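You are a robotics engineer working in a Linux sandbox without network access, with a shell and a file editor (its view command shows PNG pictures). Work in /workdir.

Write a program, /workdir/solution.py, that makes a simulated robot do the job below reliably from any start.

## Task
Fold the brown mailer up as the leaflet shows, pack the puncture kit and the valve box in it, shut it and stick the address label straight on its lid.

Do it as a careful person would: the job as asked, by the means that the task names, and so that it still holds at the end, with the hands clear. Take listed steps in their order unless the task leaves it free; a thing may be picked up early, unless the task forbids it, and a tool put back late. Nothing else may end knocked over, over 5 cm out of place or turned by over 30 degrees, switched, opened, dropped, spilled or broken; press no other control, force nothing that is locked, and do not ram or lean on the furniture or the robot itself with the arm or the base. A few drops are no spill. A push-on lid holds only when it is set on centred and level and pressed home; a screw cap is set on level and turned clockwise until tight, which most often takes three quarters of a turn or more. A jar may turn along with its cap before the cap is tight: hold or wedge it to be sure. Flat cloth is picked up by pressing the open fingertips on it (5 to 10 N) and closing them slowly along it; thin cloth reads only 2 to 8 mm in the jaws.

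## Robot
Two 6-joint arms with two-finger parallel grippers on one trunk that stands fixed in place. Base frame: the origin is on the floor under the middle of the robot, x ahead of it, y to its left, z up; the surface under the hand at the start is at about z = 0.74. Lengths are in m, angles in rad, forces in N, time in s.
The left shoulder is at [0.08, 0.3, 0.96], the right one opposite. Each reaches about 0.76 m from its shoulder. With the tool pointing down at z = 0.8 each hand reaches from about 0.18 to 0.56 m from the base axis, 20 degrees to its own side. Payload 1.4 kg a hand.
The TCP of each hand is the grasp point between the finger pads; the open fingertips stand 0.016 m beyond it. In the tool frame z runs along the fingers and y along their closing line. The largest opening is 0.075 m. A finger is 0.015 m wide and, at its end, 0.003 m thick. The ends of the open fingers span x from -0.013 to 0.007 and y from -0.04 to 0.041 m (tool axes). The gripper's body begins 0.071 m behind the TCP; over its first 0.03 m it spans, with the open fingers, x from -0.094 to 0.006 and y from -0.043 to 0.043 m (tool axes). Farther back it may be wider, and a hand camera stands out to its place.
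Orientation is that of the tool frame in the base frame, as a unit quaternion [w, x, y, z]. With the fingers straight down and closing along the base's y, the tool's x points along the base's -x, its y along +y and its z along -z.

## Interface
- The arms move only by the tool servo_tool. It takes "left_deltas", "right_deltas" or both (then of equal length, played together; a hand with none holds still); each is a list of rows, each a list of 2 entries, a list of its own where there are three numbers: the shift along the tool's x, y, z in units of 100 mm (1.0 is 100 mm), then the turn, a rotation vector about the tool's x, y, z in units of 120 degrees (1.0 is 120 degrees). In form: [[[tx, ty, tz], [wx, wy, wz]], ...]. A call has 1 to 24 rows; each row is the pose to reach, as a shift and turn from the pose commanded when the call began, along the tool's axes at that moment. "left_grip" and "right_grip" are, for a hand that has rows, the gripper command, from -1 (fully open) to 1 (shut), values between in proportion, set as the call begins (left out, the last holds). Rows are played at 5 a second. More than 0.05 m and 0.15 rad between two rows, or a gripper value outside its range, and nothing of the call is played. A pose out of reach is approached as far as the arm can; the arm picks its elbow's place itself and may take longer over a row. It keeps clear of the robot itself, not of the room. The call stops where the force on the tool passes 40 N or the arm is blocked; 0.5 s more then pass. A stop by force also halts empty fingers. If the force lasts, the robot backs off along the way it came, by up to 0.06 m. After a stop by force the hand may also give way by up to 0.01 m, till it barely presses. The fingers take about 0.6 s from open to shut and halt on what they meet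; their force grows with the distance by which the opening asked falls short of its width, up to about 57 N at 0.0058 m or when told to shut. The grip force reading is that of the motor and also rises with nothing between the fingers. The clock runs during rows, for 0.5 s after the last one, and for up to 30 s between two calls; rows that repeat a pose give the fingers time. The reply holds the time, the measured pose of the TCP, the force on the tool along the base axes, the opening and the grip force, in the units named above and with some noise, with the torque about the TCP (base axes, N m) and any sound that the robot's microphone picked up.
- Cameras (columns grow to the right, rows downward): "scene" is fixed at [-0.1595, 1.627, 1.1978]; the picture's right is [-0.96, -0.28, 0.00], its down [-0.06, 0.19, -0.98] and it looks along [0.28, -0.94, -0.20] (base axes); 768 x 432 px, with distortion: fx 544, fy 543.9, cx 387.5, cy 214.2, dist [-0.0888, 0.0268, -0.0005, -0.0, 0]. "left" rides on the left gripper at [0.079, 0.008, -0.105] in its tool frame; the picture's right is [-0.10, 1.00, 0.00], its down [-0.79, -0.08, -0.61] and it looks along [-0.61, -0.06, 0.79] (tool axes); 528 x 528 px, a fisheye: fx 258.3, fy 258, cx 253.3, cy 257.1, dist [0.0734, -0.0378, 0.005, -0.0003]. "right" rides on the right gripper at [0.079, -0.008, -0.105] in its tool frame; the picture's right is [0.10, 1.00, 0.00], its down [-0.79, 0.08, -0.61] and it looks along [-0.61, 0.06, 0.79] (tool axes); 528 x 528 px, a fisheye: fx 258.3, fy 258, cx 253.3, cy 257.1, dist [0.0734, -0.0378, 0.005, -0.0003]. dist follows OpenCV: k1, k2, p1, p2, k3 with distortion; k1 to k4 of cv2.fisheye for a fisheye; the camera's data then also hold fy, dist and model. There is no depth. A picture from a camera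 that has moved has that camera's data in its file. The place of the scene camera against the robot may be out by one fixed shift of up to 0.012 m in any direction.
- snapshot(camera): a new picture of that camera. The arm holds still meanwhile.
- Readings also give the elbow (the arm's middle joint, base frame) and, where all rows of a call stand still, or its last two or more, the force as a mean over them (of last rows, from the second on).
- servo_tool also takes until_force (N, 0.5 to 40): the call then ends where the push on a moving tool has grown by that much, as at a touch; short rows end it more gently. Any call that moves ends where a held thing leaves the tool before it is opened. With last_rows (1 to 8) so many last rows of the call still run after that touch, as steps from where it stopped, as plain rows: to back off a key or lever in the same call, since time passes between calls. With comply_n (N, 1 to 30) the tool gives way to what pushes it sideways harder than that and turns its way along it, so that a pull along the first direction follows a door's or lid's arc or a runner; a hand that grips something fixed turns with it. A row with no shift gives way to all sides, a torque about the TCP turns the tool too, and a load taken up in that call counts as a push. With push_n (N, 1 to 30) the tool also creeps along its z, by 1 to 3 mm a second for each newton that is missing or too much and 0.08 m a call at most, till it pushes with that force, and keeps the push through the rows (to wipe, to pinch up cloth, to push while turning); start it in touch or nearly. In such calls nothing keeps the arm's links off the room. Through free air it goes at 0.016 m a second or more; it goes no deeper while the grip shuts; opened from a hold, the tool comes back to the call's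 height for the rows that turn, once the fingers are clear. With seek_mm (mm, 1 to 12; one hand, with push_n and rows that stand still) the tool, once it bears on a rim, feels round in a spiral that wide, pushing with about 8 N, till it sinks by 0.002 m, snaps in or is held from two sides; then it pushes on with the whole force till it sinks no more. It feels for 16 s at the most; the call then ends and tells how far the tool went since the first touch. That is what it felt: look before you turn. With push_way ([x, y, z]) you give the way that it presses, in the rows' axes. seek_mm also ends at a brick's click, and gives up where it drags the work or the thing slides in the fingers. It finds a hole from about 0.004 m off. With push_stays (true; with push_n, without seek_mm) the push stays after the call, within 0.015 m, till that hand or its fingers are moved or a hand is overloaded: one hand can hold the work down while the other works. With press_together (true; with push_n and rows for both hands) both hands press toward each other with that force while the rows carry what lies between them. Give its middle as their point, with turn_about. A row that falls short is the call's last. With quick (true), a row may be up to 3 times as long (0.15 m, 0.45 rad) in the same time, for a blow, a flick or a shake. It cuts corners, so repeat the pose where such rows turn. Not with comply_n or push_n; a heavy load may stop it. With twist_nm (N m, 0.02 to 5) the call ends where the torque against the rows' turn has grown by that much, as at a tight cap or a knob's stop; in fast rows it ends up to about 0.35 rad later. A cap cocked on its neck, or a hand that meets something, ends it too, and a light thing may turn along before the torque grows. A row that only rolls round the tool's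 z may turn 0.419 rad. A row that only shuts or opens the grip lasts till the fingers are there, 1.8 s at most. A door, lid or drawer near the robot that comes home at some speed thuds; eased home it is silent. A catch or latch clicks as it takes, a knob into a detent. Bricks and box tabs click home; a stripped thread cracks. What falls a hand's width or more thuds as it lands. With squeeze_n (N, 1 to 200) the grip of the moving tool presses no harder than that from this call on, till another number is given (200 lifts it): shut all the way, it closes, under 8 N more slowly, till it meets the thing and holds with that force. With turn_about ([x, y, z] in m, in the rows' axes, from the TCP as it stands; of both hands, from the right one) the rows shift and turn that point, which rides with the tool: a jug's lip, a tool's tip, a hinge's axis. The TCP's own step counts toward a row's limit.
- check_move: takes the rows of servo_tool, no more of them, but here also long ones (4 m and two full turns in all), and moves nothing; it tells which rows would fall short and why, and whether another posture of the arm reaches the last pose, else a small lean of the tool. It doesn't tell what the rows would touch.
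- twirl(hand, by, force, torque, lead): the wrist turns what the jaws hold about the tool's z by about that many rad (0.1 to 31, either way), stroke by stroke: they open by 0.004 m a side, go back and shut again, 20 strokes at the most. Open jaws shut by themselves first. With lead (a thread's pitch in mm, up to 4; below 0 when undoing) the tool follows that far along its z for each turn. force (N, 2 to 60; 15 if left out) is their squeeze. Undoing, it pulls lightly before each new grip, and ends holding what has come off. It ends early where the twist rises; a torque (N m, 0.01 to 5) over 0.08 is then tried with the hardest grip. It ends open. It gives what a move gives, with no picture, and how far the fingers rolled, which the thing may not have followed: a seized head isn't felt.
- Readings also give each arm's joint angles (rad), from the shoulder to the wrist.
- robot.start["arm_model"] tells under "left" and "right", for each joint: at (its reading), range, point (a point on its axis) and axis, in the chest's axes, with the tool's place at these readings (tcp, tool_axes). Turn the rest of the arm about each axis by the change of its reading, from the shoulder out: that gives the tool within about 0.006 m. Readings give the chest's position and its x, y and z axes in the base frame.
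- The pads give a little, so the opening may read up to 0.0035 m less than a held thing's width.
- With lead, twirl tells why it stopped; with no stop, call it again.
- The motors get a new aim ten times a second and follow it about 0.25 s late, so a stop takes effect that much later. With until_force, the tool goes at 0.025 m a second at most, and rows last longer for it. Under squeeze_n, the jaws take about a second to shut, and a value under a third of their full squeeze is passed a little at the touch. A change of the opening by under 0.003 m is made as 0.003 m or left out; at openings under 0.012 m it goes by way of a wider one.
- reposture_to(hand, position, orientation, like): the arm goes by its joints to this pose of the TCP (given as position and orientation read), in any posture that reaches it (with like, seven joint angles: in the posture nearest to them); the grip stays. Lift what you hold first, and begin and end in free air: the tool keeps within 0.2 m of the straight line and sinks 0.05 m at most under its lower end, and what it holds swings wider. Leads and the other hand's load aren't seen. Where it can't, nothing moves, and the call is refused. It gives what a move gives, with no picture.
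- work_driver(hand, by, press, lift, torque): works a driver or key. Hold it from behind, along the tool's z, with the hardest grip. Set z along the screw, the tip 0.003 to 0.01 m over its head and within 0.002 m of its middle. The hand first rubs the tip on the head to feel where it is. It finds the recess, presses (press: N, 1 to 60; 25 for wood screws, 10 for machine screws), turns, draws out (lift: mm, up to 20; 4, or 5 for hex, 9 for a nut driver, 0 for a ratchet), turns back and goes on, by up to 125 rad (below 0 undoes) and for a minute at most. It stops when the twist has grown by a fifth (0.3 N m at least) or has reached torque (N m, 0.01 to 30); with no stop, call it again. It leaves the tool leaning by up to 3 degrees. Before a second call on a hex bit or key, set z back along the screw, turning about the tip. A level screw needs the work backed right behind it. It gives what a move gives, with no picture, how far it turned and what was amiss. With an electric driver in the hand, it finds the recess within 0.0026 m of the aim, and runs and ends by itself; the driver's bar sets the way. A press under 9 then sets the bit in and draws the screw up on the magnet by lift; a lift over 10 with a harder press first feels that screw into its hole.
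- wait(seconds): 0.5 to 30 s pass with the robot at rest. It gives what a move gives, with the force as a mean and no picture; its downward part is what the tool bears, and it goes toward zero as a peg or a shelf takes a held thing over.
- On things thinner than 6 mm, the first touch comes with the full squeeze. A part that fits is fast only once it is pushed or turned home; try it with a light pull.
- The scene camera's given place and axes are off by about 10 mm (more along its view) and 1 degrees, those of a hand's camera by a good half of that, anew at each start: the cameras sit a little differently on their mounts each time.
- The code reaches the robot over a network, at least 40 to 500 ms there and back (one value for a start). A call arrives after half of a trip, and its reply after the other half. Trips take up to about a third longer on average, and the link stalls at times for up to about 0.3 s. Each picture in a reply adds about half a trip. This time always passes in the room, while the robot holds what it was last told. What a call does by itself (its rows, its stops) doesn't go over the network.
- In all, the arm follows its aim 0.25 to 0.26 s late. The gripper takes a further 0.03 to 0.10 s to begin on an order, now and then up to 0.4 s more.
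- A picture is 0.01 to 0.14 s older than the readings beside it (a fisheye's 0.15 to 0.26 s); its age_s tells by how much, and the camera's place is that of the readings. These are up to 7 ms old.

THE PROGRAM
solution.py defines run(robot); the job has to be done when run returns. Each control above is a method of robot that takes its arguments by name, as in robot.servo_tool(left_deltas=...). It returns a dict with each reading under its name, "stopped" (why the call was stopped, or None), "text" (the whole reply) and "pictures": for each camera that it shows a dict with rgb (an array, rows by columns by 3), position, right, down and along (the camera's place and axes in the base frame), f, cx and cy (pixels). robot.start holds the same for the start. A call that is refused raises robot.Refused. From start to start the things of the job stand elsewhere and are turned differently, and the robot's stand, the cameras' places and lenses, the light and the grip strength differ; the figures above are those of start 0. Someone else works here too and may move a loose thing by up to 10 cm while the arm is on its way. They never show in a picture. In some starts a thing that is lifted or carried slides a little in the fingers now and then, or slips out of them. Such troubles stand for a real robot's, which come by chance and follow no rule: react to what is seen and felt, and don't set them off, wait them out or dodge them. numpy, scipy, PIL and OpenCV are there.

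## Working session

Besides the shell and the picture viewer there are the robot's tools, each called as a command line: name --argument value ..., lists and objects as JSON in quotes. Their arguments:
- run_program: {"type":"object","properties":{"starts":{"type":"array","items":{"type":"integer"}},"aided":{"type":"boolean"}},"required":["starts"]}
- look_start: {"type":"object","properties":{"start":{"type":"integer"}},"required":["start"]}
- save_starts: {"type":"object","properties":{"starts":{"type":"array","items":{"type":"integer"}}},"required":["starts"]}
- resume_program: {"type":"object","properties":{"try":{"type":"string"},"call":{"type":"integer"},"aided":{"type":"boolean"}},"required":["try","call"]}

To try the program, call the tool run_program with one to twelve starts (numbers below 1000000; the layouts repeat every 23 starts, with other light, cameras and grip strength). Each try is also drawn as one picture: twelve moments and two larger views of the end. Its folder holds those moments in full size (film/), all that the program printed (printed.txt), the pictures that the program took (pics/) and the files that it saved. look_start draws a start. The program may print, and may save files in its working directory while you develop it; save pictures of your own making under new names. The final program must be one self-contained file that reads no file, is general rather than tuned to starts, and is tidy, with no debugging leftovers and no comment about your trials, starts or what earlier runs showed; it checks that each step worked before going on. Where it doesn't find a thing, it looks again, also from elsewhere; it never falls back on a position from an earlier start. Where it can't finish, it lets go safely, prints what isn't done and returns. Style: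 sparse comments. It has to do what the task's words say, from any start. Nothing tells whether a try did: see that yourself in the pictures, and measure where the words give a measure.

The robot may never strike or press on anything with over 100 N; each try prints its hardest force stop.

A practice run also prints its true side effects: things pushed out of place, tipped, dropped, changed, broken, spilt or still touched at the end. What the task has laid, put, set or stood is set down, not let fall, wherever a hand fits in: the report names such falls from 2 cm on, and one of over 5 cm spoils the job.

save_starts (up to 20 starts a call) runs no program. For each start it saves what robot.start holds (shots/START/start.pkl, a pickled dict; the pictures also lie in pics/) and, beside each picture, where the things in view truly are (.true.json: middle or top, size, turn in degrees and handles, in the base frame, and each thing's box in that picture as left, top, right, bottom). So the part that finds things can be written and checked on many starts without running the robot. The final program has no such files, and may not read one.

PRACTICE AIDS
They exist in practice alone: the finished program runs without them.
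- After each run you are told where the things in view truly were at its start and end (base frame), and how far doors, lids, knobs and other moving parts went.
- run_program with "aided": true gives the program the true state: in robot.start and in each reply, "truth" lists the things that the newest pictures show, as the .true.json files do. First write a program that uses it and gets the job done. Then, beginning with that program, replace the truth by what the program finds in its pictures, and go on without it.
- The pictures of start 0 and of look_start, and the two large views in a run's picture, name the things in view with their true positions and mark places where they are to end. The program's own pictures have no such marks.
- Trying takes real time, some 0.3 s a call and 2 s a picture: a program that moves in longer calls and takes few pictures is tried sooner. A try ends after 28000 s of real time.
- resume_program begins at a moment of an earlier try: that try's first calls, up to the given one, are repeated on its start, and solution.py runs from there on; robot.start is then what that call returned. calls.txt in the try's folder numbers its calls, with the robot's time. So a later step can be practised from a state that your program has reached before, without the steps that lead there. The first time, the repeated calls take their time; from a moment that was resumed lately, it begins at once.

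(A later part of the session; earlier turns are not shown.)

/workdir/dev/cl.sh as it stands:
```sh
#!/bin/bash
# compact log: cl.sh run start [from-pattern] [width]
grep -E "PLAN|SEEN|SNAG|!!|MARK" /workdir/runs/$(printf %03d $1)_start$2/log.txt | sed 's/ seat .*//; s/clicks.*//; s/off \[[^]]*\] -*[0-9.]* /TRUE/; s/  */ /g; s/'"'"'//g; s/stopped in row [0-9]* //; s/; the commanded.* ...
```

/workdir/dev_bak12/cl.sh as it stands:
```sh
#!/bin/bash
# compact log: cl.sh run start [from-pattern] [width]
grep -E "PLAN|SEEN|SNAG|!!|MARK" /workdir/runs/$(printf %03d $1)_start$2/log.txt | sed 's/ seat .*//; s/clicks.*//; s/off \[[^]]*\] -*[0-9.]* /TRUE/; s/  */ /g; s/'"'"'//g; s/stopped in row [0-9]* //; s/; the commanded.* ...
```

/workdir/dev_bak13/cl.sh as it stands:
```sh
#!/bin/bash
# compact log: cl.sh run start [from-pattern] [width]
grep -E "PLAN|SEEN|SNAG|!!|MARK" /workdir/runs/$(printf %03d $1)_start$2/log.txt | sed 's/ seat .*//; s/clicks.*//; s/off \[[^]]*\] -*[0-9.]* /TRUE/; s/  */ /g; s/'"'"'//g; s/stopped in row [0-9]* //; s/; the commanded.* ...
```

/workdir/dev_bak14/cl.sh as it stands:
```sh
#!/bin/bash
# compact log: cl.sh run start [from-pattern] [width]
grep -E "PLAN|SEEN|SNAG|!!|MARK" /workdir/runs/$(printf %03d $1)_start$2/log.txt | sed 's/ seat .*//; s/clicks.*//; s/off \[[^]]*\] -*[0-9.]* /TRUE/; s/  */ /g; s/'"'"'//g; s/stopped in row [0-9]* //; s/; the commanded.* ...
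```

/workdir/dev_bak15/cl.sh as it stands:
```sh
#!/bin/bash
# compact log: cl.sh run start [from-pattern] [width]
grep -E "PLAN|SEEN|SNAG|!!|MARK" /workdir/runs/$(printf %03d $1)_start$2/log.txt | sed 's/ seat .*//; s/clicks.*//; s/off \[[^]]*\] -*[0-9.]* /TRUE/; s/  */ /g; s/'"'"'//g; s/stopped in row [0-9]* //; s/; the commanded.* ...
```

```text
truly, parts that move: brown mailer front wall turns from 90 (shut) to 0 (open) degrees: 0 at the start, 0 to 139.3 on the way, 82.2 at the end; brown mailer right front ear turns from 90 (shut) to 0 (open) degrees: -0 at the start, -9.8 to 155 on the way, 88.8 at the end; brown mailer left inner wall turns from 90 (shut) to 0 (open) degrees: 0 at the start, -0.1 to 0 on the way, -0.1 at the end; brown mailer left back ear turns from 90 (shut) to 0 (open) degrees: 0 at the start, -70.1 to 150.9 on the way, 86.4 at the end; brown mailer left wall top turns from 90 (shut) to 0 (open) degrees: 0 at the start, 0 to 0.1 on the way, -0 at the end; brown mailer right outer wall turns from 90 (shut) to 0 (open) degrees: 0 at the start, 0 to 91.2 on the way, 51.4 at the end; brown mailer left outer wall turns from 90 (shut) to 0 (open) degrees: 0 at the start, 0 to 1.3 on the way, 0.5 at the end; brown mailer right wall top turns from 90 (shut) to 0 (open) degrees: 0 at the start, -1.9 to 66.4 on the way, 31.4 at the end
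trying again: snag the left hand can't reach [0.5 0.  1. ]
FAILED GiveUp("the step 'roll inner_r' doesn't come off")

start 29: the program ran to its end; ended at 2532 s after 1004 calls; force stops 0; side effects: none; picture: runs/084_start29/film.png
truly, at the start (base frame, m): brown mailer middle [0.34, 0.121, 0.741], turned -109.0 degrees; puncture kit middle [0.359, 0.399, 0.748], turned -168.0 degrees; brown mailer inside top [0.344, 0.12, 0.743], turned -109.0 degrees; valve box middle [0.493, 0.376, 0.748], turned 126.0 degrees; address label middle [0.512, -0.208, 0.815], turned -69.0 degrees; brown mailer right inner wall middle [0.285, -0.042, 0.741], turned to 0.0 degrees (shut 90.0, open 0.0); brown mailer right wall top middle [0.294, -0.013, 0.741], turned to 0.0 degrees (shut 90.0, open 0.0); brown mailer right outer wall middle [0.304, 0.016, 0.741], turned to 0.0 degrees (shut 90.0, open 0.0); brown mailer right front ear middle [0.223, 0.048, 0.741], turned to -0.0 degrees (shut 90.0, open 0.0); brown mailer right back ear middle [0.389, -0.009, 0.741], turned to 0.0 degrees (shut 90.0, open 0.0); brown mailer left inner wall middle [0.396, 0.284, 0.741], turned to 0.0 degrees (shut 90.0, open 0.0); brown mailer left front ear middle [0.292, 0.251, 0.741], turned to -0.0 degrees (shut 90.0, open 0.0); brown mailer left wall top middle [0.386, 0.255, 0.741], turned to 0.0 degrees (shut 90.0, open 0.0); brown mailer left outer wall middle [0.376, 0.226, 0.741], turned to 0.0 degrees (shut 90.0, open 0.0); brown mailer front wall middle [0.256, 0.15, 0.741], turned to 0.0 degrees (shut 90.0, open 0.0); brown mailer back wall middle [0.425, 0.092, 0.741], turned to -0.0 degrees (shut 90.0, open 0.0)
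truly, at the end (base frame, m): brown mailer middle [0.38, 0.074, 0.741], turned -85.0 degrees; puncture kit middle [0.359, 0.399, 0.748], turned -168.0 degrees; brown mailer inside top [0.384, 0.074, 0.743], turned -85.0 degrees; valve box middle [0.398, 0.513, 0.748], turned -152.0 degrees; address label middle [0.512, -0.208, 0.815], turned -69.0 degrees; brown mailer tuck flap middle [0.485, 0.083, 0.935], turned to -1.5 degrees (shut 90.0, open 0.0); brown mailer right lid wing middle [0.474, -0.01, 0.855], turned to 0.2 degrees (shut 90.0, open 0.0); brown mailer lid middle [0.466, 0.081, 0.854], turned to -0.8 degrees (shut 90.0, open 0.0); brown mailer right inner wall middle [0.391, -0.05, 0.783], turned to 5.2 degrees (shut 90.0, open 0.0); brown mailer right front ear middle [0.347, -0.008, 0.772], turned to 92.2 degrees (shut 90.0, open 0.0); brown mailer right back ear middle [0.427, -0.003, 0.773], turned to 88.3 degrees (shut 90.0, open 0.0); brown mailer left lid wing middle [0.458, 0.173, 0.855], turned to 0.3 degrees (shut 90.0, open 0.0); brown mailer front wall middle [0.313, 0.068, 0.768], turned to 79.2 degrees (shut 90.0, open 0.0); brown mailer back wall middle [0.447, 0.08, 0.769], turned to 77.9 degrees (shut 90.0, open 0.0); brown mailer right wall top middle [0.392, -0.062, 0.755], turned to 96.6 degrees (shut 90.0, open 0.0); brown mailer right outer wall middle [0.389, -0.036, 0.747], turned to 10.9 degrees (shut 90.0, open 0.0)
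truly, parts that move: brown mailer right inner wall turns from 90 (shut) to 0 (open) degrees: 0 at the start, -12.4 to 17.3 on the way, 5.2 at the end; brown mailer right wall top turns from 90 (shut) to 0 (open) degrees: 0 at the start, -1 to 160.6 on the way, 96.6 at the end; brown mailer right outer wall turns from 90 (shut) to 0 (open) degrees: 0 at the start, -11.3 to 90.5 on the way, 10.9 at the end; brown mailer right front ear turns from 90 (shut) to 0 (open) degrees: -0 at the start, -2.7 to 158.2 on the way, 92.2 at the end; brown mailer right back ear turns from 90 (shut) to 0 (open) degrees: 0 at the start, -36.7 to 151.7 on the way, 88.3 at the end; brown mailer left inner wall turns from 90 (shut) to 0 (open) degrees: 0 at the start, 0 to 0 on the way, -0 at the end; brown mailer left front ear turns from 90 (shut) to 0 (open) degrees: -0 at the start, -2.7 to 156.2 on the way, 90.7 at the end; brown mailer left wall top turns from 90 (shut) to 0 (open) degrees: 0 at the start, 0 to 0 on the way, -0 at the end
trying again: snag the right hand can't reach [0.5 0.1 1. ]
FAILED GiveUp("the step 'roll inner_r' doesn't come off")

start 33: the program ran to its end; ended at 2003 s after 872 calls; force stops 0; side effects: none; picture: runs/084_start33/film.png
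truly, at the start (base frame, m): brown mailer middle [0.295, -0.01, 0.741], turned -76.0 degrees; puncture kit middle [0.27, 0.328, 0.748], turned -108.0 degrees; brown mailer inside top [0.299, -0.009, 0.743], turned -76.0 degrees; valve box middle [0.44, 0.347, 0.748], turned 3.0 degrees; address label middle [0.356, -0.334, 0.815], turned -101.0 degrees; brown mailer left back ear middle [0.354, 0.115, 0.741], turned to 0.0 degrees (shut 90.0, open 0.0); brown mailer right front ear middle [0.235, -0.135, 0.741], turned to -0.0 degrees (shut 90.0, open 0.0); brown mailer left lid wing middle [0.446, 0.122, 0.741], turned to 0.0 degrees (shut 90.0, open 0.0); brown mailer front wall middle [0.209, -0.031, 0.741], turned to 0.0 degrees (shut 90.0, open 0.0); brown mailer left inner wall middle [0.254, 0.157, 0.741], turned to 0.0 degrees (shut 90.0, open 0.0); brown mailer right outer wall middle [0.321, -0.118, 0.741], turned to 0.0 degrees (shut 90.0, open 0.0); brown mailer right wall top middle [0.329, -0.148, 0.741], turned to 0.0 degrees (shut 90.0, open 0.0); brown mailer left wall top middle [0.261, 0.127, 0.741], turned to 0.0 degrees (shut 90.0, open 0.0); brown mailer right inner wall middle [0.336, -0.177, 0.741], turned to 0.0 degrees (shut 90.0, open 0.0); brown mailer left outer wall middle [0.268, 0.098, 0.741], turned to 0.0 degrees (shut 90.0, open 0.0); brown mailer right back ear middle [0.406, -0.093, 0.741], turned to 0.0 degrees (shut 90.0, open 0.0)
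truly, at the end (base frame, m): brown mailer middle [0.374, 0.039, 0.741], turned -99.0 degrees; brown mailer inside top [0.378, 0.038, 0.743], turned -99.0 degrees; address label middle [0.377, 0.018, 0.796], turned -98.0 degrees; label feeder middle [0.382, -0.339, 0.777], turned -102.0 degrees; brown mailer left wall top middle [0.386, 0.118, 0.797], turned to 82.3 degrees (shut 90.0, open 0.0); brown mailer left outer wall middle [0.386, 0.121, 0.769], turned to 89.5 degrees (shut 90.0, open 0.0); brown mailer left inner wall middle [0.385, 0.114, 0.77], turned to 96.9 degrees (shut 90.0, open 0.0); brown mailer left lid wing middle [0.384, 0.108, 0.774], turned to 94.6 degrees (shut 90.0, open 0.0); brown mailer front wall middle [0.313, 0.048, 0.769], turned to 89.4 degrees (shut 90.0, open 0.0); brown mailer tuck flap middle [0.316, 0.048, 0.768], turned to 88.4 degrees (shut 90.0, open 0.0); brown mailer right wall top middle [0.362, -0.04, 0.796], turned to 92.6 degrees (shut 90.0, open 0.0); brown mailer lid middle [0.374, 0.039, 0.794], turned to 91.1 degrees (shut 90.0, open 0.0); brown mailer right outer wall middle [0.361, -0.044, 0.769], turned to 89.5 degrees (shut 90.0, open 0.0); brown mailer right front ear middle [0.328, -0.035, 0.768], turned to 89.5 degrees (shut 90.0, open 0.0); brown mailer right inner wall middle [0.362, -0.037, 0.769], turned to 86.7 degrees (shut 90.0, open 0.0); brown mailer right lid wing middle [0.363, -0.032, 0.774], turned to 91.9 degrees (shut 90.0, open 0.0)
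truly, parts that move: brown mailer left back ear turns from 90 (shut) to 0 (open) degrees: 0 at the start, -65.1 to 148.4 on the way, 89.5 at the end; brown mailer right front ear turns from 90 (shut) to 0 (open) degrees: -0 at the start, -3.9 to 155.2 on the way, 89.5 at the end; brown mailer left lid wing turns from 90 (shut) to 0 (open) degrees: 0 at the start, 0 to 159.5 on the way, 94.6 at the end; brown mailer front wall turns from 90 (shut) to 0 (open) degrees: 0 at the start, 0 to 136.4 on the way, 89.4 at the end; brown mailer left inner wall turns from 90 (shut) to 0 (open) degrees: 0 at the start, 0 to 107.5 on the way, 96.9 at the end; brown mailer right outer wall turns from 90 (shut) to 0 (open) degrees: 0 at the start, 0 to 90.5 on the way, 89.5 at the end; brown mailer right wall top turns from 90 (shut) to 0 (open) degrees: 0 at the start, -0.7 to 98 on the way, 92.6 at the end; brown mailer left wall top turns from 90 (shut) to 0 (open) degrees: 0 at the start, 0 to 98.4 on the way, 82.3 at the end
trying again: snag out of reach
done 32 [] [19.9  7.1  0. ]

start 34: the program ran to its end; ended at 2106 s after 909 calls; force stops 0; side effects: none; picture: runs/084_start34/film.png
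truly, at the start (base frame, m): brown mailer middle [0.424, 0.072, 0.741], turned -54.0 degrees; puncture kit middle [0.521, 0.362, 0.748], turned -148.0 degrees; brown mailer inside top [0.427, 0.074, 0.743], turned -54.0 degrees; valve box middle [0.385, 0.418, 0.748], turned -23.0 degrees; address label middle [0.335, -0.277, 0.815], turned -100.0 degrees; brown mailer front wall middle [0.352, 0.02, 0.741], turned to 0.0 degrees (shut 90.0, open 0.0); brown mailer left inner wall middle [0.323, 0.211, 0.741], turned to 0.0 degrees (shut 90.0, open 0.0); brown mailer left wall top middle [0.34, 0.187, 0.741], turned to 0.0 degrees (shut 90.0, open 0.0); brown mailer left front ear middle [0.29, 0.107, 0.741], turned to -0.0 degrees (shut 90.0, open 0.0); brown mailer left back ear middle [0.432, 0.21, 0.741], turned to 0.0 degrees (shut 90.0, open 0.0); brown mailer left outer wall middle [0.359, 0.162, 0.741], turned to 0.0 degrees (shut 90.0, open 0.0); brown mailer right front ear middle [0.416, -0.066, 0.741], turned to -0.0 degrees (shut 90.0, open 0.0); brown mailer left lid wing middle [0.514, 0.251, 0.741], turned to 0.0 degrees (shut 90.0, open 0.0); brown mailer right outer wall middle [0.489, -0.018, 0.741], turned to 0.0 degrees (shut 90.0, open 0.0); brown mailer right wall top middle [0.507, -0.043, 0.741], turned to 0.0 degrees (shut 90.0, open 0.0); brown mailer back wall middle [0.496, 0.124, 0.741], turned to -0.0 degrees (shut 90.0, open 0.0)
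truly, at the end (base frame, m): brown mailer middle [0.432, 0.039, 0.741], turned -92.0 degrees; address label middle [0.432, 0.024, 0.796], turned -91.0 degrees; label feeder middle [0.361, -0.282, 0.777], turned -100.0 degrees; brown mailer left wall top middle [0.436, 0.119, 0.797], turned to 83.4 degrees (shut 90.0, open 0.0); brown mailer left outer wall middle [0.436, 0.122, 0.769], turned to 89.5 degrees (shut 90.0, open 0.0); brown mailer left inner wall middle [0.435, 0.115, 0.77], turned to 95.8 degrees (shut 90.0, open 0.0); brown mailer left lid wing middle [0.435, 0.107, 0.774], turned to 99.5 degrees (shut 90.0, open 0.0); brown mailer front wall middle [0.371, 0.041, 0.769], turned to 89.5 degrees (shut 90.0, open 0.0); brown mailer tuck flap middle [0.374, 0.041, 0.768], turned to 88.0 degrees (shut 90.0, open 0.0); brown mailer lid middle [0.433, 0.039, 0.794], turned to 91.5 degrees (shut 90.0, open 0.0); brown mailer right wall top middle [0.429, -0.041, 0.796], turned to 92.6 degrees (shut 90.0, open 0.0); brown mailer right front ear middle [0.395, -0.04, 0.768], turned to 89.5 degrees (shut 90.0, open 0.0); brown mailer right outer wall middle [0.429, -0.045, 0.769], turned to 89.5 degrees (shut 90.0, open 0.0); brown mailer right inner wall middle [0.429, -0.037, 0.769], turned to 86.7 degrees (shut 90.0, open 0.0); brown mailer back wall middle [0.493, 0.036, 0.769], turned to 90.7 degrees (shut 90.0, open 0.0)
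truly, parts that move: brown mailer front wall turns from 90 (shut) to 0 (open) degrees: 0 at the start, 0 to 141.7 on the way, 89.5 at the end; brown mailer left inner wall turns from 90 (shut) to 0 (open) degrees: 0 at the start, 0 to 107.9 on the way, 95.8 at the end; brown mailer left wall top turns from 90 (shut) to 0 (open) degrees: 0 at the start, 0 to 99.4 on the way, 83.4 at the end; brown mailer left front ear turns from 90 (shut) to 0 (open) degrees: -0 at the start, -14.7 to 155.1 on the way, 89.5 at the end; brown mailer left back ear turns from 90 (shut) to 0 (open) degrees: 0 at the start, -69.1 to 148.9 on the way, 89.5 at the end; brown mailer left outer wall turns from 90 (shut) to 0 (open) degrees: 0 at the start, 0 to 90.5 on the way, 89.5 at the end; brown mailer right front ear turns from 90 (shut) to 0 (open) degrees: -0 at the start, -14.7 to 152 on the way, 89.5 at the end; brown mailer left lid wing turns from 90 (shut) to 0 (open) degrees: 0 at the start, 0 to 167.8 on the way, 99.5 at the end
trying again: snag stopped in row 7 (left hand): the held thing left the tool; the commanded pose is now the measured one
trying again: snag out of reach
trying again: moved puncture kit
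done 33 [] [15.   0.1  0. ]

start 37: the program ran to its end; ended at 2038 s after 869 calls; force stops 0; side effects: none; picture: runs/084_start37/film.png
truly, at the start (base frame, m): brown mailer middle [0.361, 0.111, 0.741], turned -132.0 degrees; puncture kit middle [0.262, 0.457, 0.748], turned -169.0 degrees; brown mailer inside top [0.364, 0.109, 0.743], turned -132.0 degrees; valve box middle [0.319, 0.336, 0.748], turned 156.0 degrees; address label middle [0.37, -0.273, 0.815], turned -68.0 degrees; brown mailer right wall top middle [0.267, 0.005, 0.741], turned to 0.0 degrees (shut 90.0, open 0.0); brown mailer right inner wall middle [0.246, -0.017, 0.741], turned to 0.0 degrees (shut 90.0, open 0.0); brown mailer right outer wall middle [0.287, 0.029, 0.741], turned to 0.0 degrees (shut 90.0, open 0.0); brown mailer right back ear middle [0.355, -0.027, 0.741], turned to 0.0 degrees (shut 90.0, open 0.0); brown mailer right front ear middle [0.224, 0.09, 0.741], turned to -0.0 degrees (shut 90.0, open 0.0); brown mailer back wall middle [0.428, 0.052, 0.741], turned to -0.0 degrees (shut 90.0, open 0.0); brown mailer left front ear middle [0.367, 0.25, 0.741], turned to -0.0 degrees (shut 90.0, open 0.0); brown mailer front wall middle [0.295, 0.17, 0.741], turned to 0.0 degrees (shut 90.0, open 0.0); brown mailer right lid wing middle [0.433, -0.076, 0.741], turned to 0.0 degrees (shut 90.0, open 0.0); brown mailer lid middle [0.493, -0.006, 0.741], turned to -0.0 degrees (shut 90.0, open 0.0); brown mailer left inner wall middle [0.476, 0.24, 0.741], turned to 0.0 degrees (shut 90.0, open 0.0)
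truly, at the end (base frame, m): brown mailer middle [0.386, 0.027, 0.741], turned -83.0 degrees; brown mailer inside top [0.39, 0.028, 0.743], turned -83.0 degrees; address label middle [0.387, 0.009, 0.796], turned -84.0 degrees; label feeder middle [0.394, -0.263, 0.777], turned -68.0 degrees; brown mailer left wall top middle [0.377, 0.107, 0.797], turned to 87.0 degrees (shut 90.0, open 0.0); brown mailer left outer wall middle [0.377, 0.11, 0.769], turned to 89.5 degrees (shut 90.0, open 0.0); brown mailer left inner wall middle [0.378, 0.103, 0.77], turned to 92.2 degrees (shut 90.0, open 0.0); brown mailer left lid wing middle [0.378, 0.096, 0.774], turned to 97.6 degrees (shut 90.0, open 0.0); brown mailer right wall top middle [0.396, -0.053, 0.796], turned to 92.5 degrees (shut 90.0, open 0.0); brown mailer right outer wall middle [0.396, -0.056, 0.769], turned to 89.5 degrees (shut 90.0, open 0.0); brown mailer right inner wall middle [0.395, -0.049, 0.769], turned to 86.8 degrees (shut 90.0, open 0.0); brown mailer right lid wing middle [0.394, -0.043, 0.774], turned to 94.0 degrees (shut 90.0, open 0.0); brown mailer lid middle [0.387, 0.027, 0.794], turned to 91.0 degrees (shut 90.0, open 0.0); brown mailer front wall middle [0.325, 0.02, 0.769], turned to 89.2 degrees (shut 90.0, open 0.0); brown mailer tuck flap middle [0.328, 0.02, 0.768], turned to 88.6 degrees (shut 90.0, open 0.0); brown mailer back wall middle [0.447, 0.034, 0.769], turned to 91.2 degrees (shut 90.0, open 0.0)
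truly, parts that move: brown mailer right wall top turns from 90 (shut) to 0 (open) degrees: 0 at the start, -0.8 to 98 on the way, 92.5 at the end; brown mailer right inner wall turns from 90 (shut) to 0 (open) degrees: 0 at the start, -0.6 to 110.6 on the way, 86.8 at the end; brown mailer right outer wall turns from 90 (shut) to 0 (open) degrees: 0 at the start, 0 to 90.5 on the way, 89.5 at the end; brown mailer right back ear turns from 90 (shut) to 0 (open) degrees: 0 at the start, -28.9 to 151.8 on the way, 89.5 at the end; brown mailer right front ear turns from 90 (shut) to 0 (open) degrees: -0 at the start, -13.4 to 158 on the way, 89.5 at the end; brown mailer back wall turns from 90 (shut) to 0 (open) degrees: -0 at the start, -0 to 148.3 on the way, 91.2 at the end; brown mailer left front ear turns from 90 (shut) to 0 (open) degrees: -0 at the start, -13.4 to 150.3 on the way, 89.5 at the end; brown mailer front wall turns from 90 (shut) to 0 (open) degrees: 0 at the start, 0 to 141.1 on the way, 89.2 at the end
done 32 [] [16.3 -0.5 -0. ]

start 38: the program ran to its end; ended at 2271 s after 969 calls; force stops 0; side effects: none; picture: runs/084_start38/film.png
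truly, at the start (base frame, m): brown mailer middle [0.442, 0.046, 0.741], turned -153.0 degrees; puncture kit middle [0.387, 0.246, 0.748], turned -8.0 degrees; brown mailer inside top [0.443, 0.043, 0.743], turned -153.0 degrees; valve box middle [0.506, 0.301, 0.748], turned 96.0 degrees; address label middle [0.325, -0.212, 0.815], turned -91.0 degrees; label feeder middle [0.351, -0.212, 0.777], turned -91.0 degrees; brown mailer right back ear middle [0.386, -0.08, 0.741], turned to 0.0 degrees (shut 90.0, open 0.0); brown mailer right inner wall middle [0.288, -0.032, 0.741], turned to 0.0 degrees (shut 90.0, open 0.0); brown mailer right wall top middle [0.315, -0.018, 0.741], turned to 0.0 degrees (shut 90.0, open 0.0); brown mailer right outer wall middle [0.343, -0.004, 0.741], turned to 0.0 degrees (shut 90.0, open 0.0); brown mailer right lid wing middle [0.44, -0.154, 0.741], turned to 0.0 degrees (shut 90.0, open 0.0); brown mailer right front ear middle [0.306, 0.076, 0.741], turned to -0.0 degrees (shut 90.0, open 0.0); brown mailer front wall middle [0.401, 0.125, 0.741], turned to 0.0 degrees (shut 90.0, open 0.0); brown mailer back wall middle [0.482, -0.033, 0.741], turned to -0.0 degrees (shut 90.0, open 0.0); brown mailer lid middle [0.522, -0.111, 0.741], turned to -0.0 degrees (shut 90.0, open 0.0); brown mailer left front ear middle [0.497, 0.173, 0.741], turned to -0.0 degrees (shut 90.0, open 0.0)
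truly, at the end (base frame, m): address label middle [0.438, 0.033, 0.796], turned -76.0 degrees; label feeder middle [0.351, -0.212, 0.777], turned -91.0 degrees; brown mailer left wall top middle [0.417, 0.128, 0.797], turned to 88.4 degrees (shut 90.0, open 0.0); brown mailer left outer wall middle [0.416, 0.131, 0.769], turned to 89.5 degrees (shut 90.0, open 0.0); brown mailer left inner wall middle [0.417, 0.124, 0.77], turned to 90.9 degrees (shut 90.0, open 0.0); brown mailer left lid wing middle [0.419, 0.116, 0.774], turned to 100.0 degrees (shut 90.0, open 0.0); brown mailer lid middle [0.436, 0.05, 0.794], turned to 91.5 degrees (shut 90.0, open 0.0); brown mailer front wall middle [0.376, 0.035, 0.769], turned to 89.5 degrees (shut 90.0, open 0.0); brown mailer tuck flap middle [0.379, 0.036, 0.768], turned to 88.0 degrees (shut 90.0, open 0.0); brown mailer right front ear middle [0.421, -0.036, 0.768], turned to 89.5 degrees (shut 90.0, open 0.0); brown mailer right wall top middle [0.455, -0.028, 0.796], turned to 92.5 degrees (shut 90.0, open 0.0); brown mailer right outer wall middle [0.455, -0.031, 0.769], turned to 89.5 degrees (shut 90.0, open 0.0); brown mailer right inner wall middle [0.454, -0.024, 0.769], turned to 86.7 degrees (shut 90.0, open 0.0); brown mailer right lid wing middle [0.452, -0.018, 0.774], turned to 95.1 degrees (shut 90.0, open 0.0); brown mailer back wall middle [0.495, 0.064, 0.769], turned to 90.7 degrees (shut 90.0, open 0.0)
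truly, parts that move: brown mailer right back ear turns from 90 (shut) to 0 (open) degrees: 0 at the start, -35.4 to 154.1 on the way, 89.5 at the end; brown mailer right inner wall turns from 90 (shut) to 0 (open) degrees: 0 at the start, -0.1 to 109.2 on the way, 86.7 at the end; brown mailer right wall top turns from 90 (shut) to 0 (open) degrees: 0 at the start, -0.1 to 98.2 on the way, 92.5 at the end; brown mailer right outer wall turns from 90 (shut) to 0 (open) degrees: 0 at the start, 0 to 90.5 on the way, 89.5 at the end; brown mailer right lid wing turns from 90 (shut) to 0 (open) degrees: 0 at the start, 0 to 159.6 on the way, 95.1 at the end; brown mailer right front ear turns from 90 (shut) to 0 (open) degrees: -0 at the start, -9 to 154 on the way, 89.5 at the end; brown mailer front wall turns from 90 (shut) to 0 (open) degrees: 0 at the start, 0 to 139 on the way, 89.5 at the end; brown mailer back wall turns from 90 (shut) to 0 (open) degrees: -0 at the start, -0 to 149.8 on the way, 90.7 at the end
done 34 [] [16.9 -1.8  0. ]

start 40: the program ran to its end; ended at 2316 s after 970 calls; force stops 1, the hardest at 40 N; side effects: none; picture: runs/084_start40/film.png
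truly, at the start (base frame, m): brown mailer middle [0.366, 0.132, 0.741], turned 158.0 degrees; puncture kit middle [0.24, 0.413, 0.748], turned -143.0 degrees; brown mailer inside top [0.364, 0.128, 0.743], turned 158.0 degrees; valve box middle [0.381, 0.346, 0.748], turned 74.0 degrees; address label middle [0.271, -0.234, 0.815], turned -117.0 degrees; label feeder middle [0.294, -0.246, 0.777], turned -117.0 degrees; brown mailer right front ear middle [0.298, 0.253, 0.741], turned to -0.0 degrees (shut 90.0, open 0.0); brown mailer front wall middle [0.398, 0.215, 0.741], turned to 0.0 degrees (shut 90.0, open 0.0); brown mailer right outer wall middle [0.262, 0.173, 0.741], turned to 0.0 degrees (shut 90.0, open 0.0); brown mailer right wall top middle [0.234, 0.185, 0.741], turned to 0.0 degrees (shut 90.0, open 0.0); brown mailer right inner wall middle [0.206, 0.196, 0.741], turned to 0.0 degrees (shut 90.0, open 0.0); brown mailer tuck flap middle [0.269, -0.109, 0.741], turned to -0.0 degrees (shut 90.0, open 0.0); brown mailer left front ear middle [0.498, 0.174, 0.741], turned to -0.0 degrees (shut 90.0, open 0.0); mailer leaflet middle [0.633, -0.268, 0.873], turned -108.0 degrees; brown mailer left lid wing middle [0.385, -0.067, 0.741], turned to 0.0 degrees (shut 90.0, open 0.0); brown mailer right back ear middle [0.234, 0.09, 0.741], turned to 0.0 degrees (shut 90.0, open 0.0)
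truly, at the end (base frame, m): brown mailer middle [0.38, 0.026, 0.741], turned -75.0 degrees; address label middle [0.388, 0.007, 0.796], turned -75.0 degrees; label feeder middle [0.294, -0.246, 0.777], turned -117.0 degrees; brown mailer left wall top middle [0.359, 0.103, 0.797], turned to 89.3 degrees (shut 90.0, open 0.0); brown mailer left outer wall middle [0.358, 0.106, 0.769], turned to 89.5 degrees (shut 90.0, open 0.0); brown mailer left inner wall middle [0.36, 0.099, 0.77], turned to 90.0 degrees (shut 90.0, open 0.0); brown mailer left lid wing middle [0.361, 0.093, 0.774], turned to 95.8 degrees (shut 90.0, open 0.0); brown mailer right wall top middle [0.4, -0.052, 0.796], turned to 92.5 degrees (shut 90.0, open 0.0); brown mailer right outer wall middle [0.401, -0.055, 0.769], turned to 89.5 degrees (shut 90.0, open 0.0); brown mailer lid middle [0.38, 0.026, 0.794], turned to 91.1 degrees (shut 90.0, open 0.0); brown mailer right inner wall middle [0.399, -0.048, 0.769], turned to 86.8 degrees (shut 90.0, open 0.0); brown mailer right lid wing middle [0.398, -0.043, 0.774], turned to 94.3 degrees (shut 90.0, open 0.0); brown mailer front wall middle [0.32, 0.009, 0.769], turned to 89.3 degrees (shut 90.0, open 0.0); brown mailer tuck flap middle [0.323, 0.01, 0.768], turned to 88.5 degrees (shut 90.0, open 0.0); mailer leaflet middle [0.633, -0.268, 0.873], turned -108.0 degrees; brown mailer back wall middle [0.438, 0.041, 0.769], turned to 91.1 degrees (shut 90.0, open 0.0)
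truly, parts that move: brown mailer right front ear turns from 90 (shut) to 0 (open) degrees: -0 at the start, -5.2 to 159.3 on the way, 89.5 at the end; brown mailer front wall turns from 90 (shut) to 0 (open) degrees: 0 at the start, 0 to 137.1 on the way, 89.3 at the end; brown mailer right outer wall turns from 90 (shut) to 0 (open) degrees: 0 at the start, -0.1 to 90.6 on the way, 89.5 at the end; brown mailer right wall top turns from 90 (shut) to 0 (open) degrees: 0 at the start, 0 to 97.7 on the way, 92.5 at the end; brown mailer right inner wall turns from 90 (shut) to 0 (open) degrees: 0 at the start, 0 to 110.2 on the way, 86.8 at the end; brown mailer tuck flap turns from 90 (shut) to 0 (open) degrees: -0 at the start, -5.2 to 139.7 on the way, 88.5 at the end; brown mailer left front ear turns from 90 (shut) to 0 (open) degrees: -0 at the start, -5.2 to 155 on the way, 89.5 at the end; brown mailer left lid wing turns from 90 (shut) to 0 (open) degrees: 0 at the start, -1.1 to 162.4 on the way, 95.8 at the end
trying again: snag stopped in row 4 (right hand): the force on the tool passed its limit at 40 N (the readings are from after the stop); the commanded pose is now the measured one
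trying again: moved puncture kit
trying again: snag out of reach
trying again: snag out of reach
trying again: snag out of reach
done 36 [] [19.9  2.3  0. ]

start 41: the program ran to its end; ended at 2375 s after 931 calls; force stops 0; side effects: none; picture: runs/084_start41/film.png
truly, at the start (base frame, m): brown mailer middle [0.366, 0.102, 0.741], turned 163.0 degrees; puncture kit middle [0.329, 0.413, 0.748], turned 132.0 degrees; brown mailer inside top [0.365, 0.098, 0.743], turned 163.0 degrees; valve box middle [0.477, 0.404, 0.748], turned -118.0 degrees; address label middle [0.432, -0.251, 0.815], turned -115.0 degrees; brown mailer right lid wing middle [0.226, -0.042, 0.741], turned to 0.0 degrees (shut 90.0, open 0.0); brown mailer lid middle [0.315, -0.067, 0.741], turned to -0.0 degrees (shut 90.0, open 0.0); brown mailer right back ear middle [0.238, 0.049, 0.741], turned to 0.0 degrees (shut 90.0, open 0.0); brown mailer back wall middle [0.34, 0.016, 0.741], turned to -0.0 degrees (shut 90.0, open 0.0); brown mailer right front ear middle [0.289, 0.217, 0.741], turned to -0.0 degrees (shut 90.0, open 0.0); brown mailer tuck flap middle [0.291, -0.147, 0.741], turned to -0.0 degrees (shut 90.0, open 0.0); brown mailer front wall middle [0.392, 0.186, 0.741], turned to 0.0 degrees (shut 90.0, open 0.0); brown mailer left lid wing middle [0.403, -0.096, 0.741], turned to 0.0 degrees (shut 90.0, open 0.0); brown mailer right outer wall middle [0.26, 0.134, 0.741], turned to 0.0 degrees (shut 90.0, open 0.0); brown mailer right wall top middle [0.23, 0.143, 0.741], turned to 0.0 degrees (shut 90.0, open 0.0); brown mailer left back ear middle [0.443, -0.013, 0.741], turned to 0.0 degrees (shut 90.0, open 0.0)
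truly, at the end (base frame, m): brown mailer inside top [0.379, 0.024, 0.743], turned -97.0 degrees; address label middle [0.377, 0.005, 0.796], turned -97.0 degrees; label feeder middle [0.456, -0.262, 0.777], turned -115.0 degrees; brown mailer left wall top middle [0.384, 0.104, 0.797], turned to 89.0 degrees (shut 90.0, open 0.0); brown mailer left front ear middle [0.35, 0.108, 0.768], turned to 89.5 degrees (shut 90.0, open 0.0); brown mailer left outer wall middle [0.385, 0.107, 0.769], turned to 89.5 degrees (shut 90.0, open 0.0); brown mailer left inner wall middle [0.384, 0.1, 0.77], turned to 90.3 degrees (shut 90.0, open 0.0); brown mailer left lid wing middle [0.383, 0.094, 0.774], turned to 94.5 degrees (shut 90.0, open 0.0); brown mailer right wall top middle [0.365, -0.055, 0.796], turned to 92.5 degrees (shut 90.0, open 0.0); brown mailer right front ear middle [0.331, -0.051, 0.768], turned to 89.5 degrees (shut 90.0, open 0.0); brown mailer right outer wall middle [0.365, -0.059, 0.769], turned to 89.5 degrees (shut 90.0, open 0.0); brown mailer right inner wall middle [0.366, -0.051, 0.769], turned to 86.7 degrees (shut 90.0, open 0.0); brown mailer right lid wing middle [0.366, -0.046, 0.774], turned to 93.5 degrees (shut 90.0, open 0.0); brown mailer front wall middle [0.313, 0.032, 0.769], turned to 89.3 degrees (shut 90.0, open 0.0); brown mailer tuck flap middle [0.316, 0.031, 0.768], turned to 88.5 degrees (shut 90.0, open 0.0); brown mailer lid middle [0.375, 0.024, 0.794], turned to 91.0 degrees (shut 90.0, open 0.0)
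truly, parts that move: brown mailer right lid wing turns from 90 (shut) to 0 (open) degrees: 0 at the start, 0 to 156.8 on the way, 93.5 at the end; brown mailer lid turns from 90 (shut) to 0 (open) degrees: -0 at the start, -2.2 to 91.5 on the way, 91 at the end; brown mailer right back ear turns from 90 (shut) to 0 (open) degrees: 0 at the start, -32.9 to 152.1 on the way, 89.5 at the end; brown mailer back wall turns from 90 (shut) to 0 (open) degrees: -0 at the start, -0 to 149.2 on the way, 91.2 at the end; brown mailer right front ear turns from 90 (shut) to 0 (open) degrees: -0 at the start, -3.5 to 154.8 on the way, 89.5 at the end; brown mailer tuck flap turns from 90 (shut) to 0 (open) degrees: -0 at the start, -4.1 to 136.6 on the way, 88.5 at the end; brown mailer front wall turns from 90 (shut) to 0 (open) degrees: 0 at the start, 0 to 136.2 on the way, 89.3 at the end; brown mailer left lid wing turns from 90 (shut) to 0 (open) degrees: 0 at the start, 0 to 158.9 on the way, 94.5 at the end
done 34 [] [17.9  5.5 -0. ]

start 46: the program ran to its end; ended at 2701 s after 1128 calls; force stops 0; side effects: none; picture: runs/084_start46/film.png
truly, at the start (base frame, m): brown mailer middle [0.346, 0.094, 0.741], turned -104.0 degrees; puncture kit middle [0.233, 0.359, 0.748], turned 91.0 degrees; brown mailer inside top [0.35, 0.093, 0.743], turned -104.0 degrees; valve box middle [0.433, 0.349, 0.748], turned -11.0 degrees; address label middle [0.428, -0.119, 0.815], turned -107.0 degrees; brown mailer right front ear middle [0.234, 0.012, 0.741], turned to -0.0 degrees (shut 90.0, open 0.0); brown mailer right outer wall middle [0.318, -0.014, 0.741], turned to 0.0 degrees (shut 90.0, open 0.0); brown mailer right wall top middle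 [0.31, -0.044, 0.741], turned to 0.0 degrees (shut 90.0, open 0.0); brown mailer left inner wall middle [0.389, 0.26, 0.741], turned to 0.0 degrees (shut 90.0, open 0.0); brown mailer right inner wall middle [0.303, -0.073, 0.741], turned to 0.0 degrees (shut 90.0, open 0.0); brown mailer left wall top middle [0.381, 0.231, 0.741], turned to 0.0 degrees (shut 90.0, open 0.0); brown mailer front wall middle [0.26, 0.116, 0.741], turned to 0.0 degrees (shut 90.0, open 0.0); brown mailer left outer wall middle [0.374, 0.201, 0.741], turned to 0.0 degrees (shut 90.0, open 0.0); brown mailer left front ear middle [0.288, 0.219, 0.741], turned to -0.0 degrees (shut 90.0, open 0.0); brown mailer right back ear middle [0.404, -0.032, 0.741], turned to 0.0 degrees (shut 90.0, open 0.0); brown mailer left back ear middle [0.458, 0.175, 0.741], turned to 0.0 degrees (shut 90.0, open 0.0)
truly, at the end (base frame, m): brown mailer inside top [0.407, 0.071, 0.743], turned -109.0 degrees; address label middle [0.401, 0.052, 0.796], turned -110.0 degrees; brown mailer left front ear middle [0.396, 0.159, 0.768], turned to 89.5 degrees (shut 90.0, open 0.0); brown mailer left wall top middle [0.429, 0.148, 0.797], turned to 88.4 degrees (shut 90.0, open 0.0); brown mailer left outer wall middle [0.43, 0.151, 0.769], turned to 89.5 degrees (shut 90.0, open 0.0); brown mailer left inner wall middle [0.427, 0.144, 0.77], turned to 90.9 degrees (shut 90.0, open 0.0); brown mailer left lid wing middle [0.425, 0.137, 0.774], turned to 99.3 degrees (shut 90.0, open 0.0); brown mailer front wall middle [0.344, 0.092, 0.769], turned to 89.4 degrees (shut 90.0, open 0.0); brown mailer tuck flap middle [0.347, 0.091, 0.768], turned to 88.1 degrees (shut 90.0, open 0.0); label feeder middle [0.453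, -0.127, 0.777], turned -107.0 degrees; brown mailer lid middle [0.403, 0.072, 0.794], turned to 91.4 degrees (shut 90.0, open 0.0); brown mailer right wall top middle [0.377, -0.004, 0.796], turned to 92.6 degrees (shut 90.0, open 0.0); brown mailer back wall middle [0.461, 0.052, 0.769], turned to 90.8 degrees (shut 90.0, open 0.0); brown mailer right outer wall middle [0.376, -0.007, 0.769], turned to 89.5 degrees (shut 90.0, open 0.0); brown mailer right lid wing middle [0.38, 0.005, 0.774], turned to 93.3 degrees (shut 90.0, open 0.0); brown mailer right inner wall middle [0.378, 0.0, 0.769], turned to 86.7 degrees (shut 90.0, open 0.0)
truly, parts that move: brown mailer right front ear turns from 90 (shut) to 0 (open) degrees: -0 at the start, -5.6 to 148.6 on the way, 89.5 at the end; brown mailer right outer wall turns from 90 (shut) to 0 (open) degrees: 0 at the start, 0 to 90.5 on the way, 89.5 at the end; brown mailer right wall top turns from 90 (shut) to 0 (open) degrees: 0 at the start, 0 to 98.7 on the way, 92.6 at the end; brown mailer left inner wall turns from 90 (shut) to 0 (open) degrees: 0 at the start, 0 to 109.7 on the way, 90.9 at the end; brown mailer right inner wall turns from 90 (shut) to 0 (open) degrees: 0 at the start, 0 to 110.4 on the way, 86.7 at the end; brown mailer left wall top turns from 90 (shut) to 0 (open) degrees: 0 at the start, 0 to 98.3 on the way, 88.4 at the end; brown mailer front wall turns from 90 (shut) to 0 (open) degrees: 0 at the start, 0 to 137.3 on the way, 89.4 at the end; brown mailer left outer wall turns from 90 (shut) to 0 (open) degrees: 0 at the start, 0 to 90.5 on the way, 89.5 at the end
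trying again: moved puncture kit
done 42 [] [18.4  5.  -0. ]

start 48: the program ran to its end; ended at 2199 s after 885 calls; force stops 0; side effects: none; picture: runs/084_start48/film.png
truly, at the start (base frame, m): brown mailer middle [0.443, 0.106, 0.741], turned -68.0 degrees; puncture kit middle [0.391, 0.404, 0.748], turned -130.0 degrees; brown mailer inside top [0.446, 0.107, 0.743], turned -68.0 degrees; valve box middle [0.532, 0.401, 0.748], turned -53.0 degrees; address label middle [0.329, -0.149, 0.815], turned -68.0 degrees; label feeder middle [0.354, -0.139, 0.777], turned -68.0 degrees; brown mailer right front ear middle [0.401, -0.026, 0.741], turned to -0.0 degrees (shut 90.0, open 0.0); brown mailer front wall middle [0.36, 0.073, 0.741], turned to 0.0 degrees (shut 90.0, open 0.0); brown mailer left inner wall middle [0.379, 0.266, 0.741], turned to 0.0 degrees (shut 90.0, open 0.0); brown mailer left front ear middle [0.321, 0.173, 0.741], turned to -0.0 degrees (shut 90.0, open 0.0); brown mailer left wall top middle [0.39, 0.238, 0.741], turned to 0.0 degrees (shut 90.0, open 0.0); brown mailer left outer wall middle [0.402, 0.209, 0.741], turned to 0.0 degrees (shut 90.0, open 0.0); brown mailer right outer wall middle [0.483, 0.003, 0.741], turned to 0.0 degrees (shut 90.0, open 0.0); brown mailer right wall top middle [0.495, -0.026, 0.741], turned to 0.0 degrees (shut 90.0, open 0.0); brown mailer right inner wall middle [0.506, -0.054, 0.741], turned to 0.0 degrees (shut 90.0, open 0.0); brown mailer left back ear middle [0.485, 0.238, 0.741], turned to 0.0 degrees (shut 90.0, open 0.0)
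truly, at the end (base frame, m): brown mailer middle [0.419, 0.052, 0.741], turned -121.0 degrees; address label middle [0.42, 0.036, 0.801], turned -119.0 degrees; label feeder middle [0.354, -0.139, 0.777], turned -68.0 degrees; brown mailer tuck flap middle [0.369, 0.083, 0.779], turned to 93.5 degrees (shut 90.0, open 0.0); brown mailer left wall top middle [0.461, 0.121, 0.797], turned to 89.2 degrees (shut 90.0, open 0.0); brown mailer front wall middle [0.366, 0.084, 0.769], turned to 89.4 degrees (shut 90.0, open 0.0); brown mailer left lid wing middle [0.454, 0.114, 0.78], turned to 94.7 degrees (shut 90.0, open 0.0); brown mailer left outer wall middle [0.462, 0.124, 0.769], turned to 89.5 degrees (shut 90.0, open 0.0); brown mailer left inner wall middle [0.459, 0.118, 0.77], turned to 90.0 degrees (shut 90.0, open 0.0); brown mailer lid middle [0.42, 0.052, 0.8], turned to 85.8 degrees (shut 90.0, open 0.0); brown mailer right wall top middle [0.378, -0.016, 0.796], turned to 92.5 degrees (shut 90.0, open 0.0); brown mailer right outer wall middle [0.377, -0.019, 0.769], turned to 89.5 degrees (shut 90.0, open 0.0); brown mailer right inner wall middle [0.38, -0.013, 0.769], turned to 86.7 degrees (shut 90.0, open 0.0); brown mailer right lid wing middle [0.382, -0.006, 0.78], turned to 96.2 degrees (shut 90.0, open 0.0); brown mailer back wall middle [0.472, 0.021, 0.769], turned to 90.9 degrees (shut 90.0, open 0.0)
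truly, parts that move: brown mailer right front ear turns from 90 (shut) to 0 (open) degrees: -0 at the start, -6 to 172 on the way, 89.5 at the end; brown mailer front wall turns from 90 (shut) to 0 (open) degrees: 0 at the start, 0 to 137.5 on the way, 89.4 at the end; brown mailer left inner wall turns from 90 (shut) to 0 (open) degrees: 0 at the start, 0 to 107.3 on the way, 90 at the end; brown mailer left front ear turns from 90 (shut) to 0 (open) degrees: -0 at the start, -6 to 159.6 on the way, 89.5 at the end; brown mailer left wall top turns from 90 (shut) to 0 (open) degrees: 0 at the start, 0 to 98.6 on the way, 89.2 at the end; brown mailer left outer wall turns from 90 (shut) to 0 (open) degrees: 0 at the start, 0 to 90.5 on the way, 89.5 at the end; brown mailer right outer wall turns from 90 (shut) to 0 (open) degrees: 0 at the start, 0 to 90.5 on the way, 89.5 at the end; brown mailer right wall top turns from 90 (shut) to 0 (open) degrees: 0 at the start, 0 to 98.1 on the way, 92.5 at the end
done 31 [] [14.2  9.2  0. ]
```

```bash
cd /workdir/dev; ./cl.sh 84 24 | tail -14 | cut -c1-330; echo; ./cl.sh 84 29 | tail -14 | cut -c1-330; echo; ./cl.sh 84 48 | tail -9 | cut -c1-300
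```

```text
m20@604 Roll inner_r 15.9 r | !! (right hand): the held thing left the tool | !! (right hand): the held thing left the tool | !! (right hand): the held thing left the tool =>  0.98 [428.4 39.6 -90.4] {back: 88, front_ear
m21@671 Pinch tuck 14.1 l |SNAG Snag the left hand cant reach [0.5 0. 1. ] =>  0.96 [419.4 46.3 -85.9] {back: 81, outer_r: 50, inner_r: 67, wing_r: 69} TRUE{top_l: (-3, 0), inner_l: (3, 0)} 
m22@695 Carry 30.0  =>  0.93 [434.2 23.8 -46.2] {front_ear_r: 98, back_ear_r: 93, top_r: 36, wing_r: 71} TRUE{front_ear_r: (98, 88), back_ear_r: (93, 89), top_r: (36, 33), inner_r: (68, 72)} 
m23@712 Pinch back_ear_l -1.7 l =>  0.98 [436. 25.4 -45.8] {front: 79, back: 85, lid: 1, tuck: -2, front_ear_r: 92, outer_r: 43, top_r: 41, inner_r: 70, wing_r: 31} TRUE{lid: (1, -1), front_ear_r: (92, 88), back_ear_r: (
m24@732 Pinch tuck 29.0 l =>  0.97 [434.9 25.1 -45.7] {back: 77, lid: -1, inner_r: 67} TRUE{back_ear_r: (92, 89), top_r: (39, 33), inner_r: (67, 72)} 
m25@750 Pinch back_ear_l -2.7 l =>  0.97 [434.5 25.6 -46.1] {back: 88, wing_r: 24} TRUE{top_l: (-4, 0), inner_l: (4, 0)} 
m26@770 Roll inner_r 19.3 r | !! (right hand): the held thing left the tool =>  0.96 [436. 27.3 -45.7] {front: 81, back: 85, lid: 1, outer_r: 51, top_r: 40, inner_r: 66, wing_r: 30} TRUE{inner_r: (66, 73), top_l: (-5, 0)
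m27@836 Pinch tuck 27.8 l =>  0.97 [434. 25.7 -46. ] {back: 79, lid: -2, top_r: 43, inner_r: 63, wing_r: 27} TRUE{inner_r: (63, 72), top_l: (-5, 0), inner_l: (4, 0)} 
m28@858 Roll inner_r 12.5 r | !! (right hand): the held thing left the tool | !! (right hand): the held thing left the tool | !! (right hand): the held thing left the tool =>  0.96 [432.5 25.6 -46.9] {back: 84, front_ear
m29@924 Carry 30.0  =>  0.92 [419.8 40.4 -90.7] {front_ear_r: 100, outer_r: 53, top_r: 39} TRUE{front_ear_r: (100, 90), back_ear_r: (93, 89), top_r: (39, 33), inner_r: (63, 72)} 
m30@943 Carry 30.0  =>  0.91 [375.3 37.7 -97.8] {front_ear_r: 98, top_r: 37, inner_r: 68} TRUE{front_ear_r: (98, 90), back_ear_r: (95, 89), top_r: (37, 33), inner_r: (68, 72)} 
m31@962 Roll inner_r 10.7 r | !! (right hand): the held thing left the tool | !! (right hand): the held thing left the tool | !! (right hand): the held thing left the tool =>  0.91 [374.6 34. -98.4] {front_ear_r: 95, bac
m32@1027 Pinch tuck 25.3 r =>  0.86 [374. 34.2 -98.4] {back: 80, front_ear_r: 92, back_ear_r: 90} TRUE{inner_r: (74, 77), top_l: (-5, 0)} 
m33@1044 Roll inner_r 15.6 r

m18@568 Pinch tuck 23.1 r =>  0.94 [385. 120.6 -95.4] {back: 81, lid: -2, front_ear_r: 92, back_ear_r: 87, outer_r: 30, top_r: 26} TRUE{inner_r: (49, 1)} 
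m19@585 Pinch back_ear_l -1.8 l =>  0.96 [384.4 120.7 -94.6] {back: 89, lid: 1, wing_l: 2} TRUE{outer_r: (31, 22), top_r: (26, 79), inner_r: (49, 1)} 
m20@604 Roll inner_r 20.8 r =>  0.88 [381.8 123.4 -94.9] {back: 86, outer_r: 17, top_r: 86, inner_r: 85} TRUE{top_r: (86, 95), inner_r: (85, 2)} 
m21@671 Pinch tuck 15.8 r |SNAG Snag the right hand cant reach [0.5 0.1 1. ] =>  0.93 [382.4 123.8 -95. ] {back: 81, lid: -4, inner_r: 15, back_ear_l: 83} TRUE{lid: (-4, -1), top_r: (85, 95), inner_r: (15, 2)} 
m22@692 Carry 30.0  =>  0.90 [419.9 158. -90.3] {top_r: 80, inner_r: 20} TRUE{lid: (-3, -1), top_r: (80, 95), inner_r: (20, 2)} 
m23@710 Roll inner_r 21.2 r | !! (right hand): the held thing left the tool =>  0.95 [419.1 160.5 -90.7] {front: 79, inner_r: 14, back_ear_l: 86} TRUE{inner_r: (14, 2)} 
m24@776 Roll inner_r 21.1 r =>  0.94 [418.1 160.2 -90.8] {top_r: 85, inner_r: 11} TRUE{inner_r: (11, 2)} 
m25@842 Carry 30.0  =>  0.95 [375. 23.5 -82.3] {front_ear_r: 91, outer_r: 13, top_r: 91, inner_r: 8} TRUE{top_r: (91, 97), inner_r: (8, 2)} 
m26@860 Pinch tuck 27.0 l =>  0.94 [369.3 26.3 -82.6] {back: 77, outer_r: 16, inner_r: 5} TRUE{inner_r: (5, 2)} 
m27@881 Pinch back_ear_l -0.8 l =>  0.97 [370. 26.2 -82.1] {back: 93, outer_r: 13, top_r: 87, inner_r: 12} TRUE{top_r: (87, 97), inner_r: (12, 2)} 
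m28@899 Roll inner_r 16.9 r =>  0.96 [364.7 26. -81.8] {back: 86, front_ear_r: 94, back_ear_r: 90, outer_r: 27, top_r: 80, inner_r: 72} TRUE{} 
m29@965 Carry 30.0  =>  0.89 [387.5 83. -82.6] {front_ear_r: 92, outer_r: 9, top_r: 91, inner_r: 87} TRUE{top_r: (91, 97), inner_r: (87, 5)} 
m30@983 Pinch tuck 23.1 l =>  0.94 [383.5 84.9 -82.4] {back: 80, outer_r: 13, top_r: 77, inner_r: 70} TRUE{top_r: (77, 97), inner_r: (70, 5)} 
m31@1004 Roll inner_r 17.6 r

m22@660 Carry 30.0  =>  0.90 [372.7 54.4 -89.3] {} TRUE{top_r: (90, 93), inner_r: (90, 87)} 
m23@680 Wing wing_l 25.0 l =>  0.95 [372.3 54.8 -89.8] {wing_l: 96} TRUE{top_r: (90, 93), inner_r: (90, 87)} 
m24@717 Carry 28.3  =>  0.98 [ 418.7 57.6 -119.6] {} TRUE{top_r: (90, 93), inner_r: (90, 87)} 
m25@733 Crease tuck 25.4 r =>  0.98 [ 419. 57.9 -119.6] {tuck: 52} TRUE{top_r: (90, 93), inner_r: (90, 87)} 
m26@764 Shut lid 19.5 r =>  0.98 [ 417.9 56.9 -119.7] {lid: 84, tuck: 90} TRUE{tuck: (90, 95), top_r: (90, 93), inner_r: (90, 87)} 
m27@803 Dab lid 25.3 l =>  0.98 [ 417. 58.2 -119.8] {lid: 87} TRUE{tuck: (89, 93), top_r: (90, 93), inner_r: (90, 87)} 
m28@819 Label label 17.7 r =>  0.79 [ 416. 58.5 -119.8] {} TRUE{lid: (88, 91), top_r: (90, 92), inner_r: (90, 87)} 
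m29@857 Dab label 23.9 l =>  0.87 [ 414.7 57.8 -119.9] {} TRUE{tuck: (89, 94), top_r: (90, 92), inner_r: (90, 87)} 
m30@882
```

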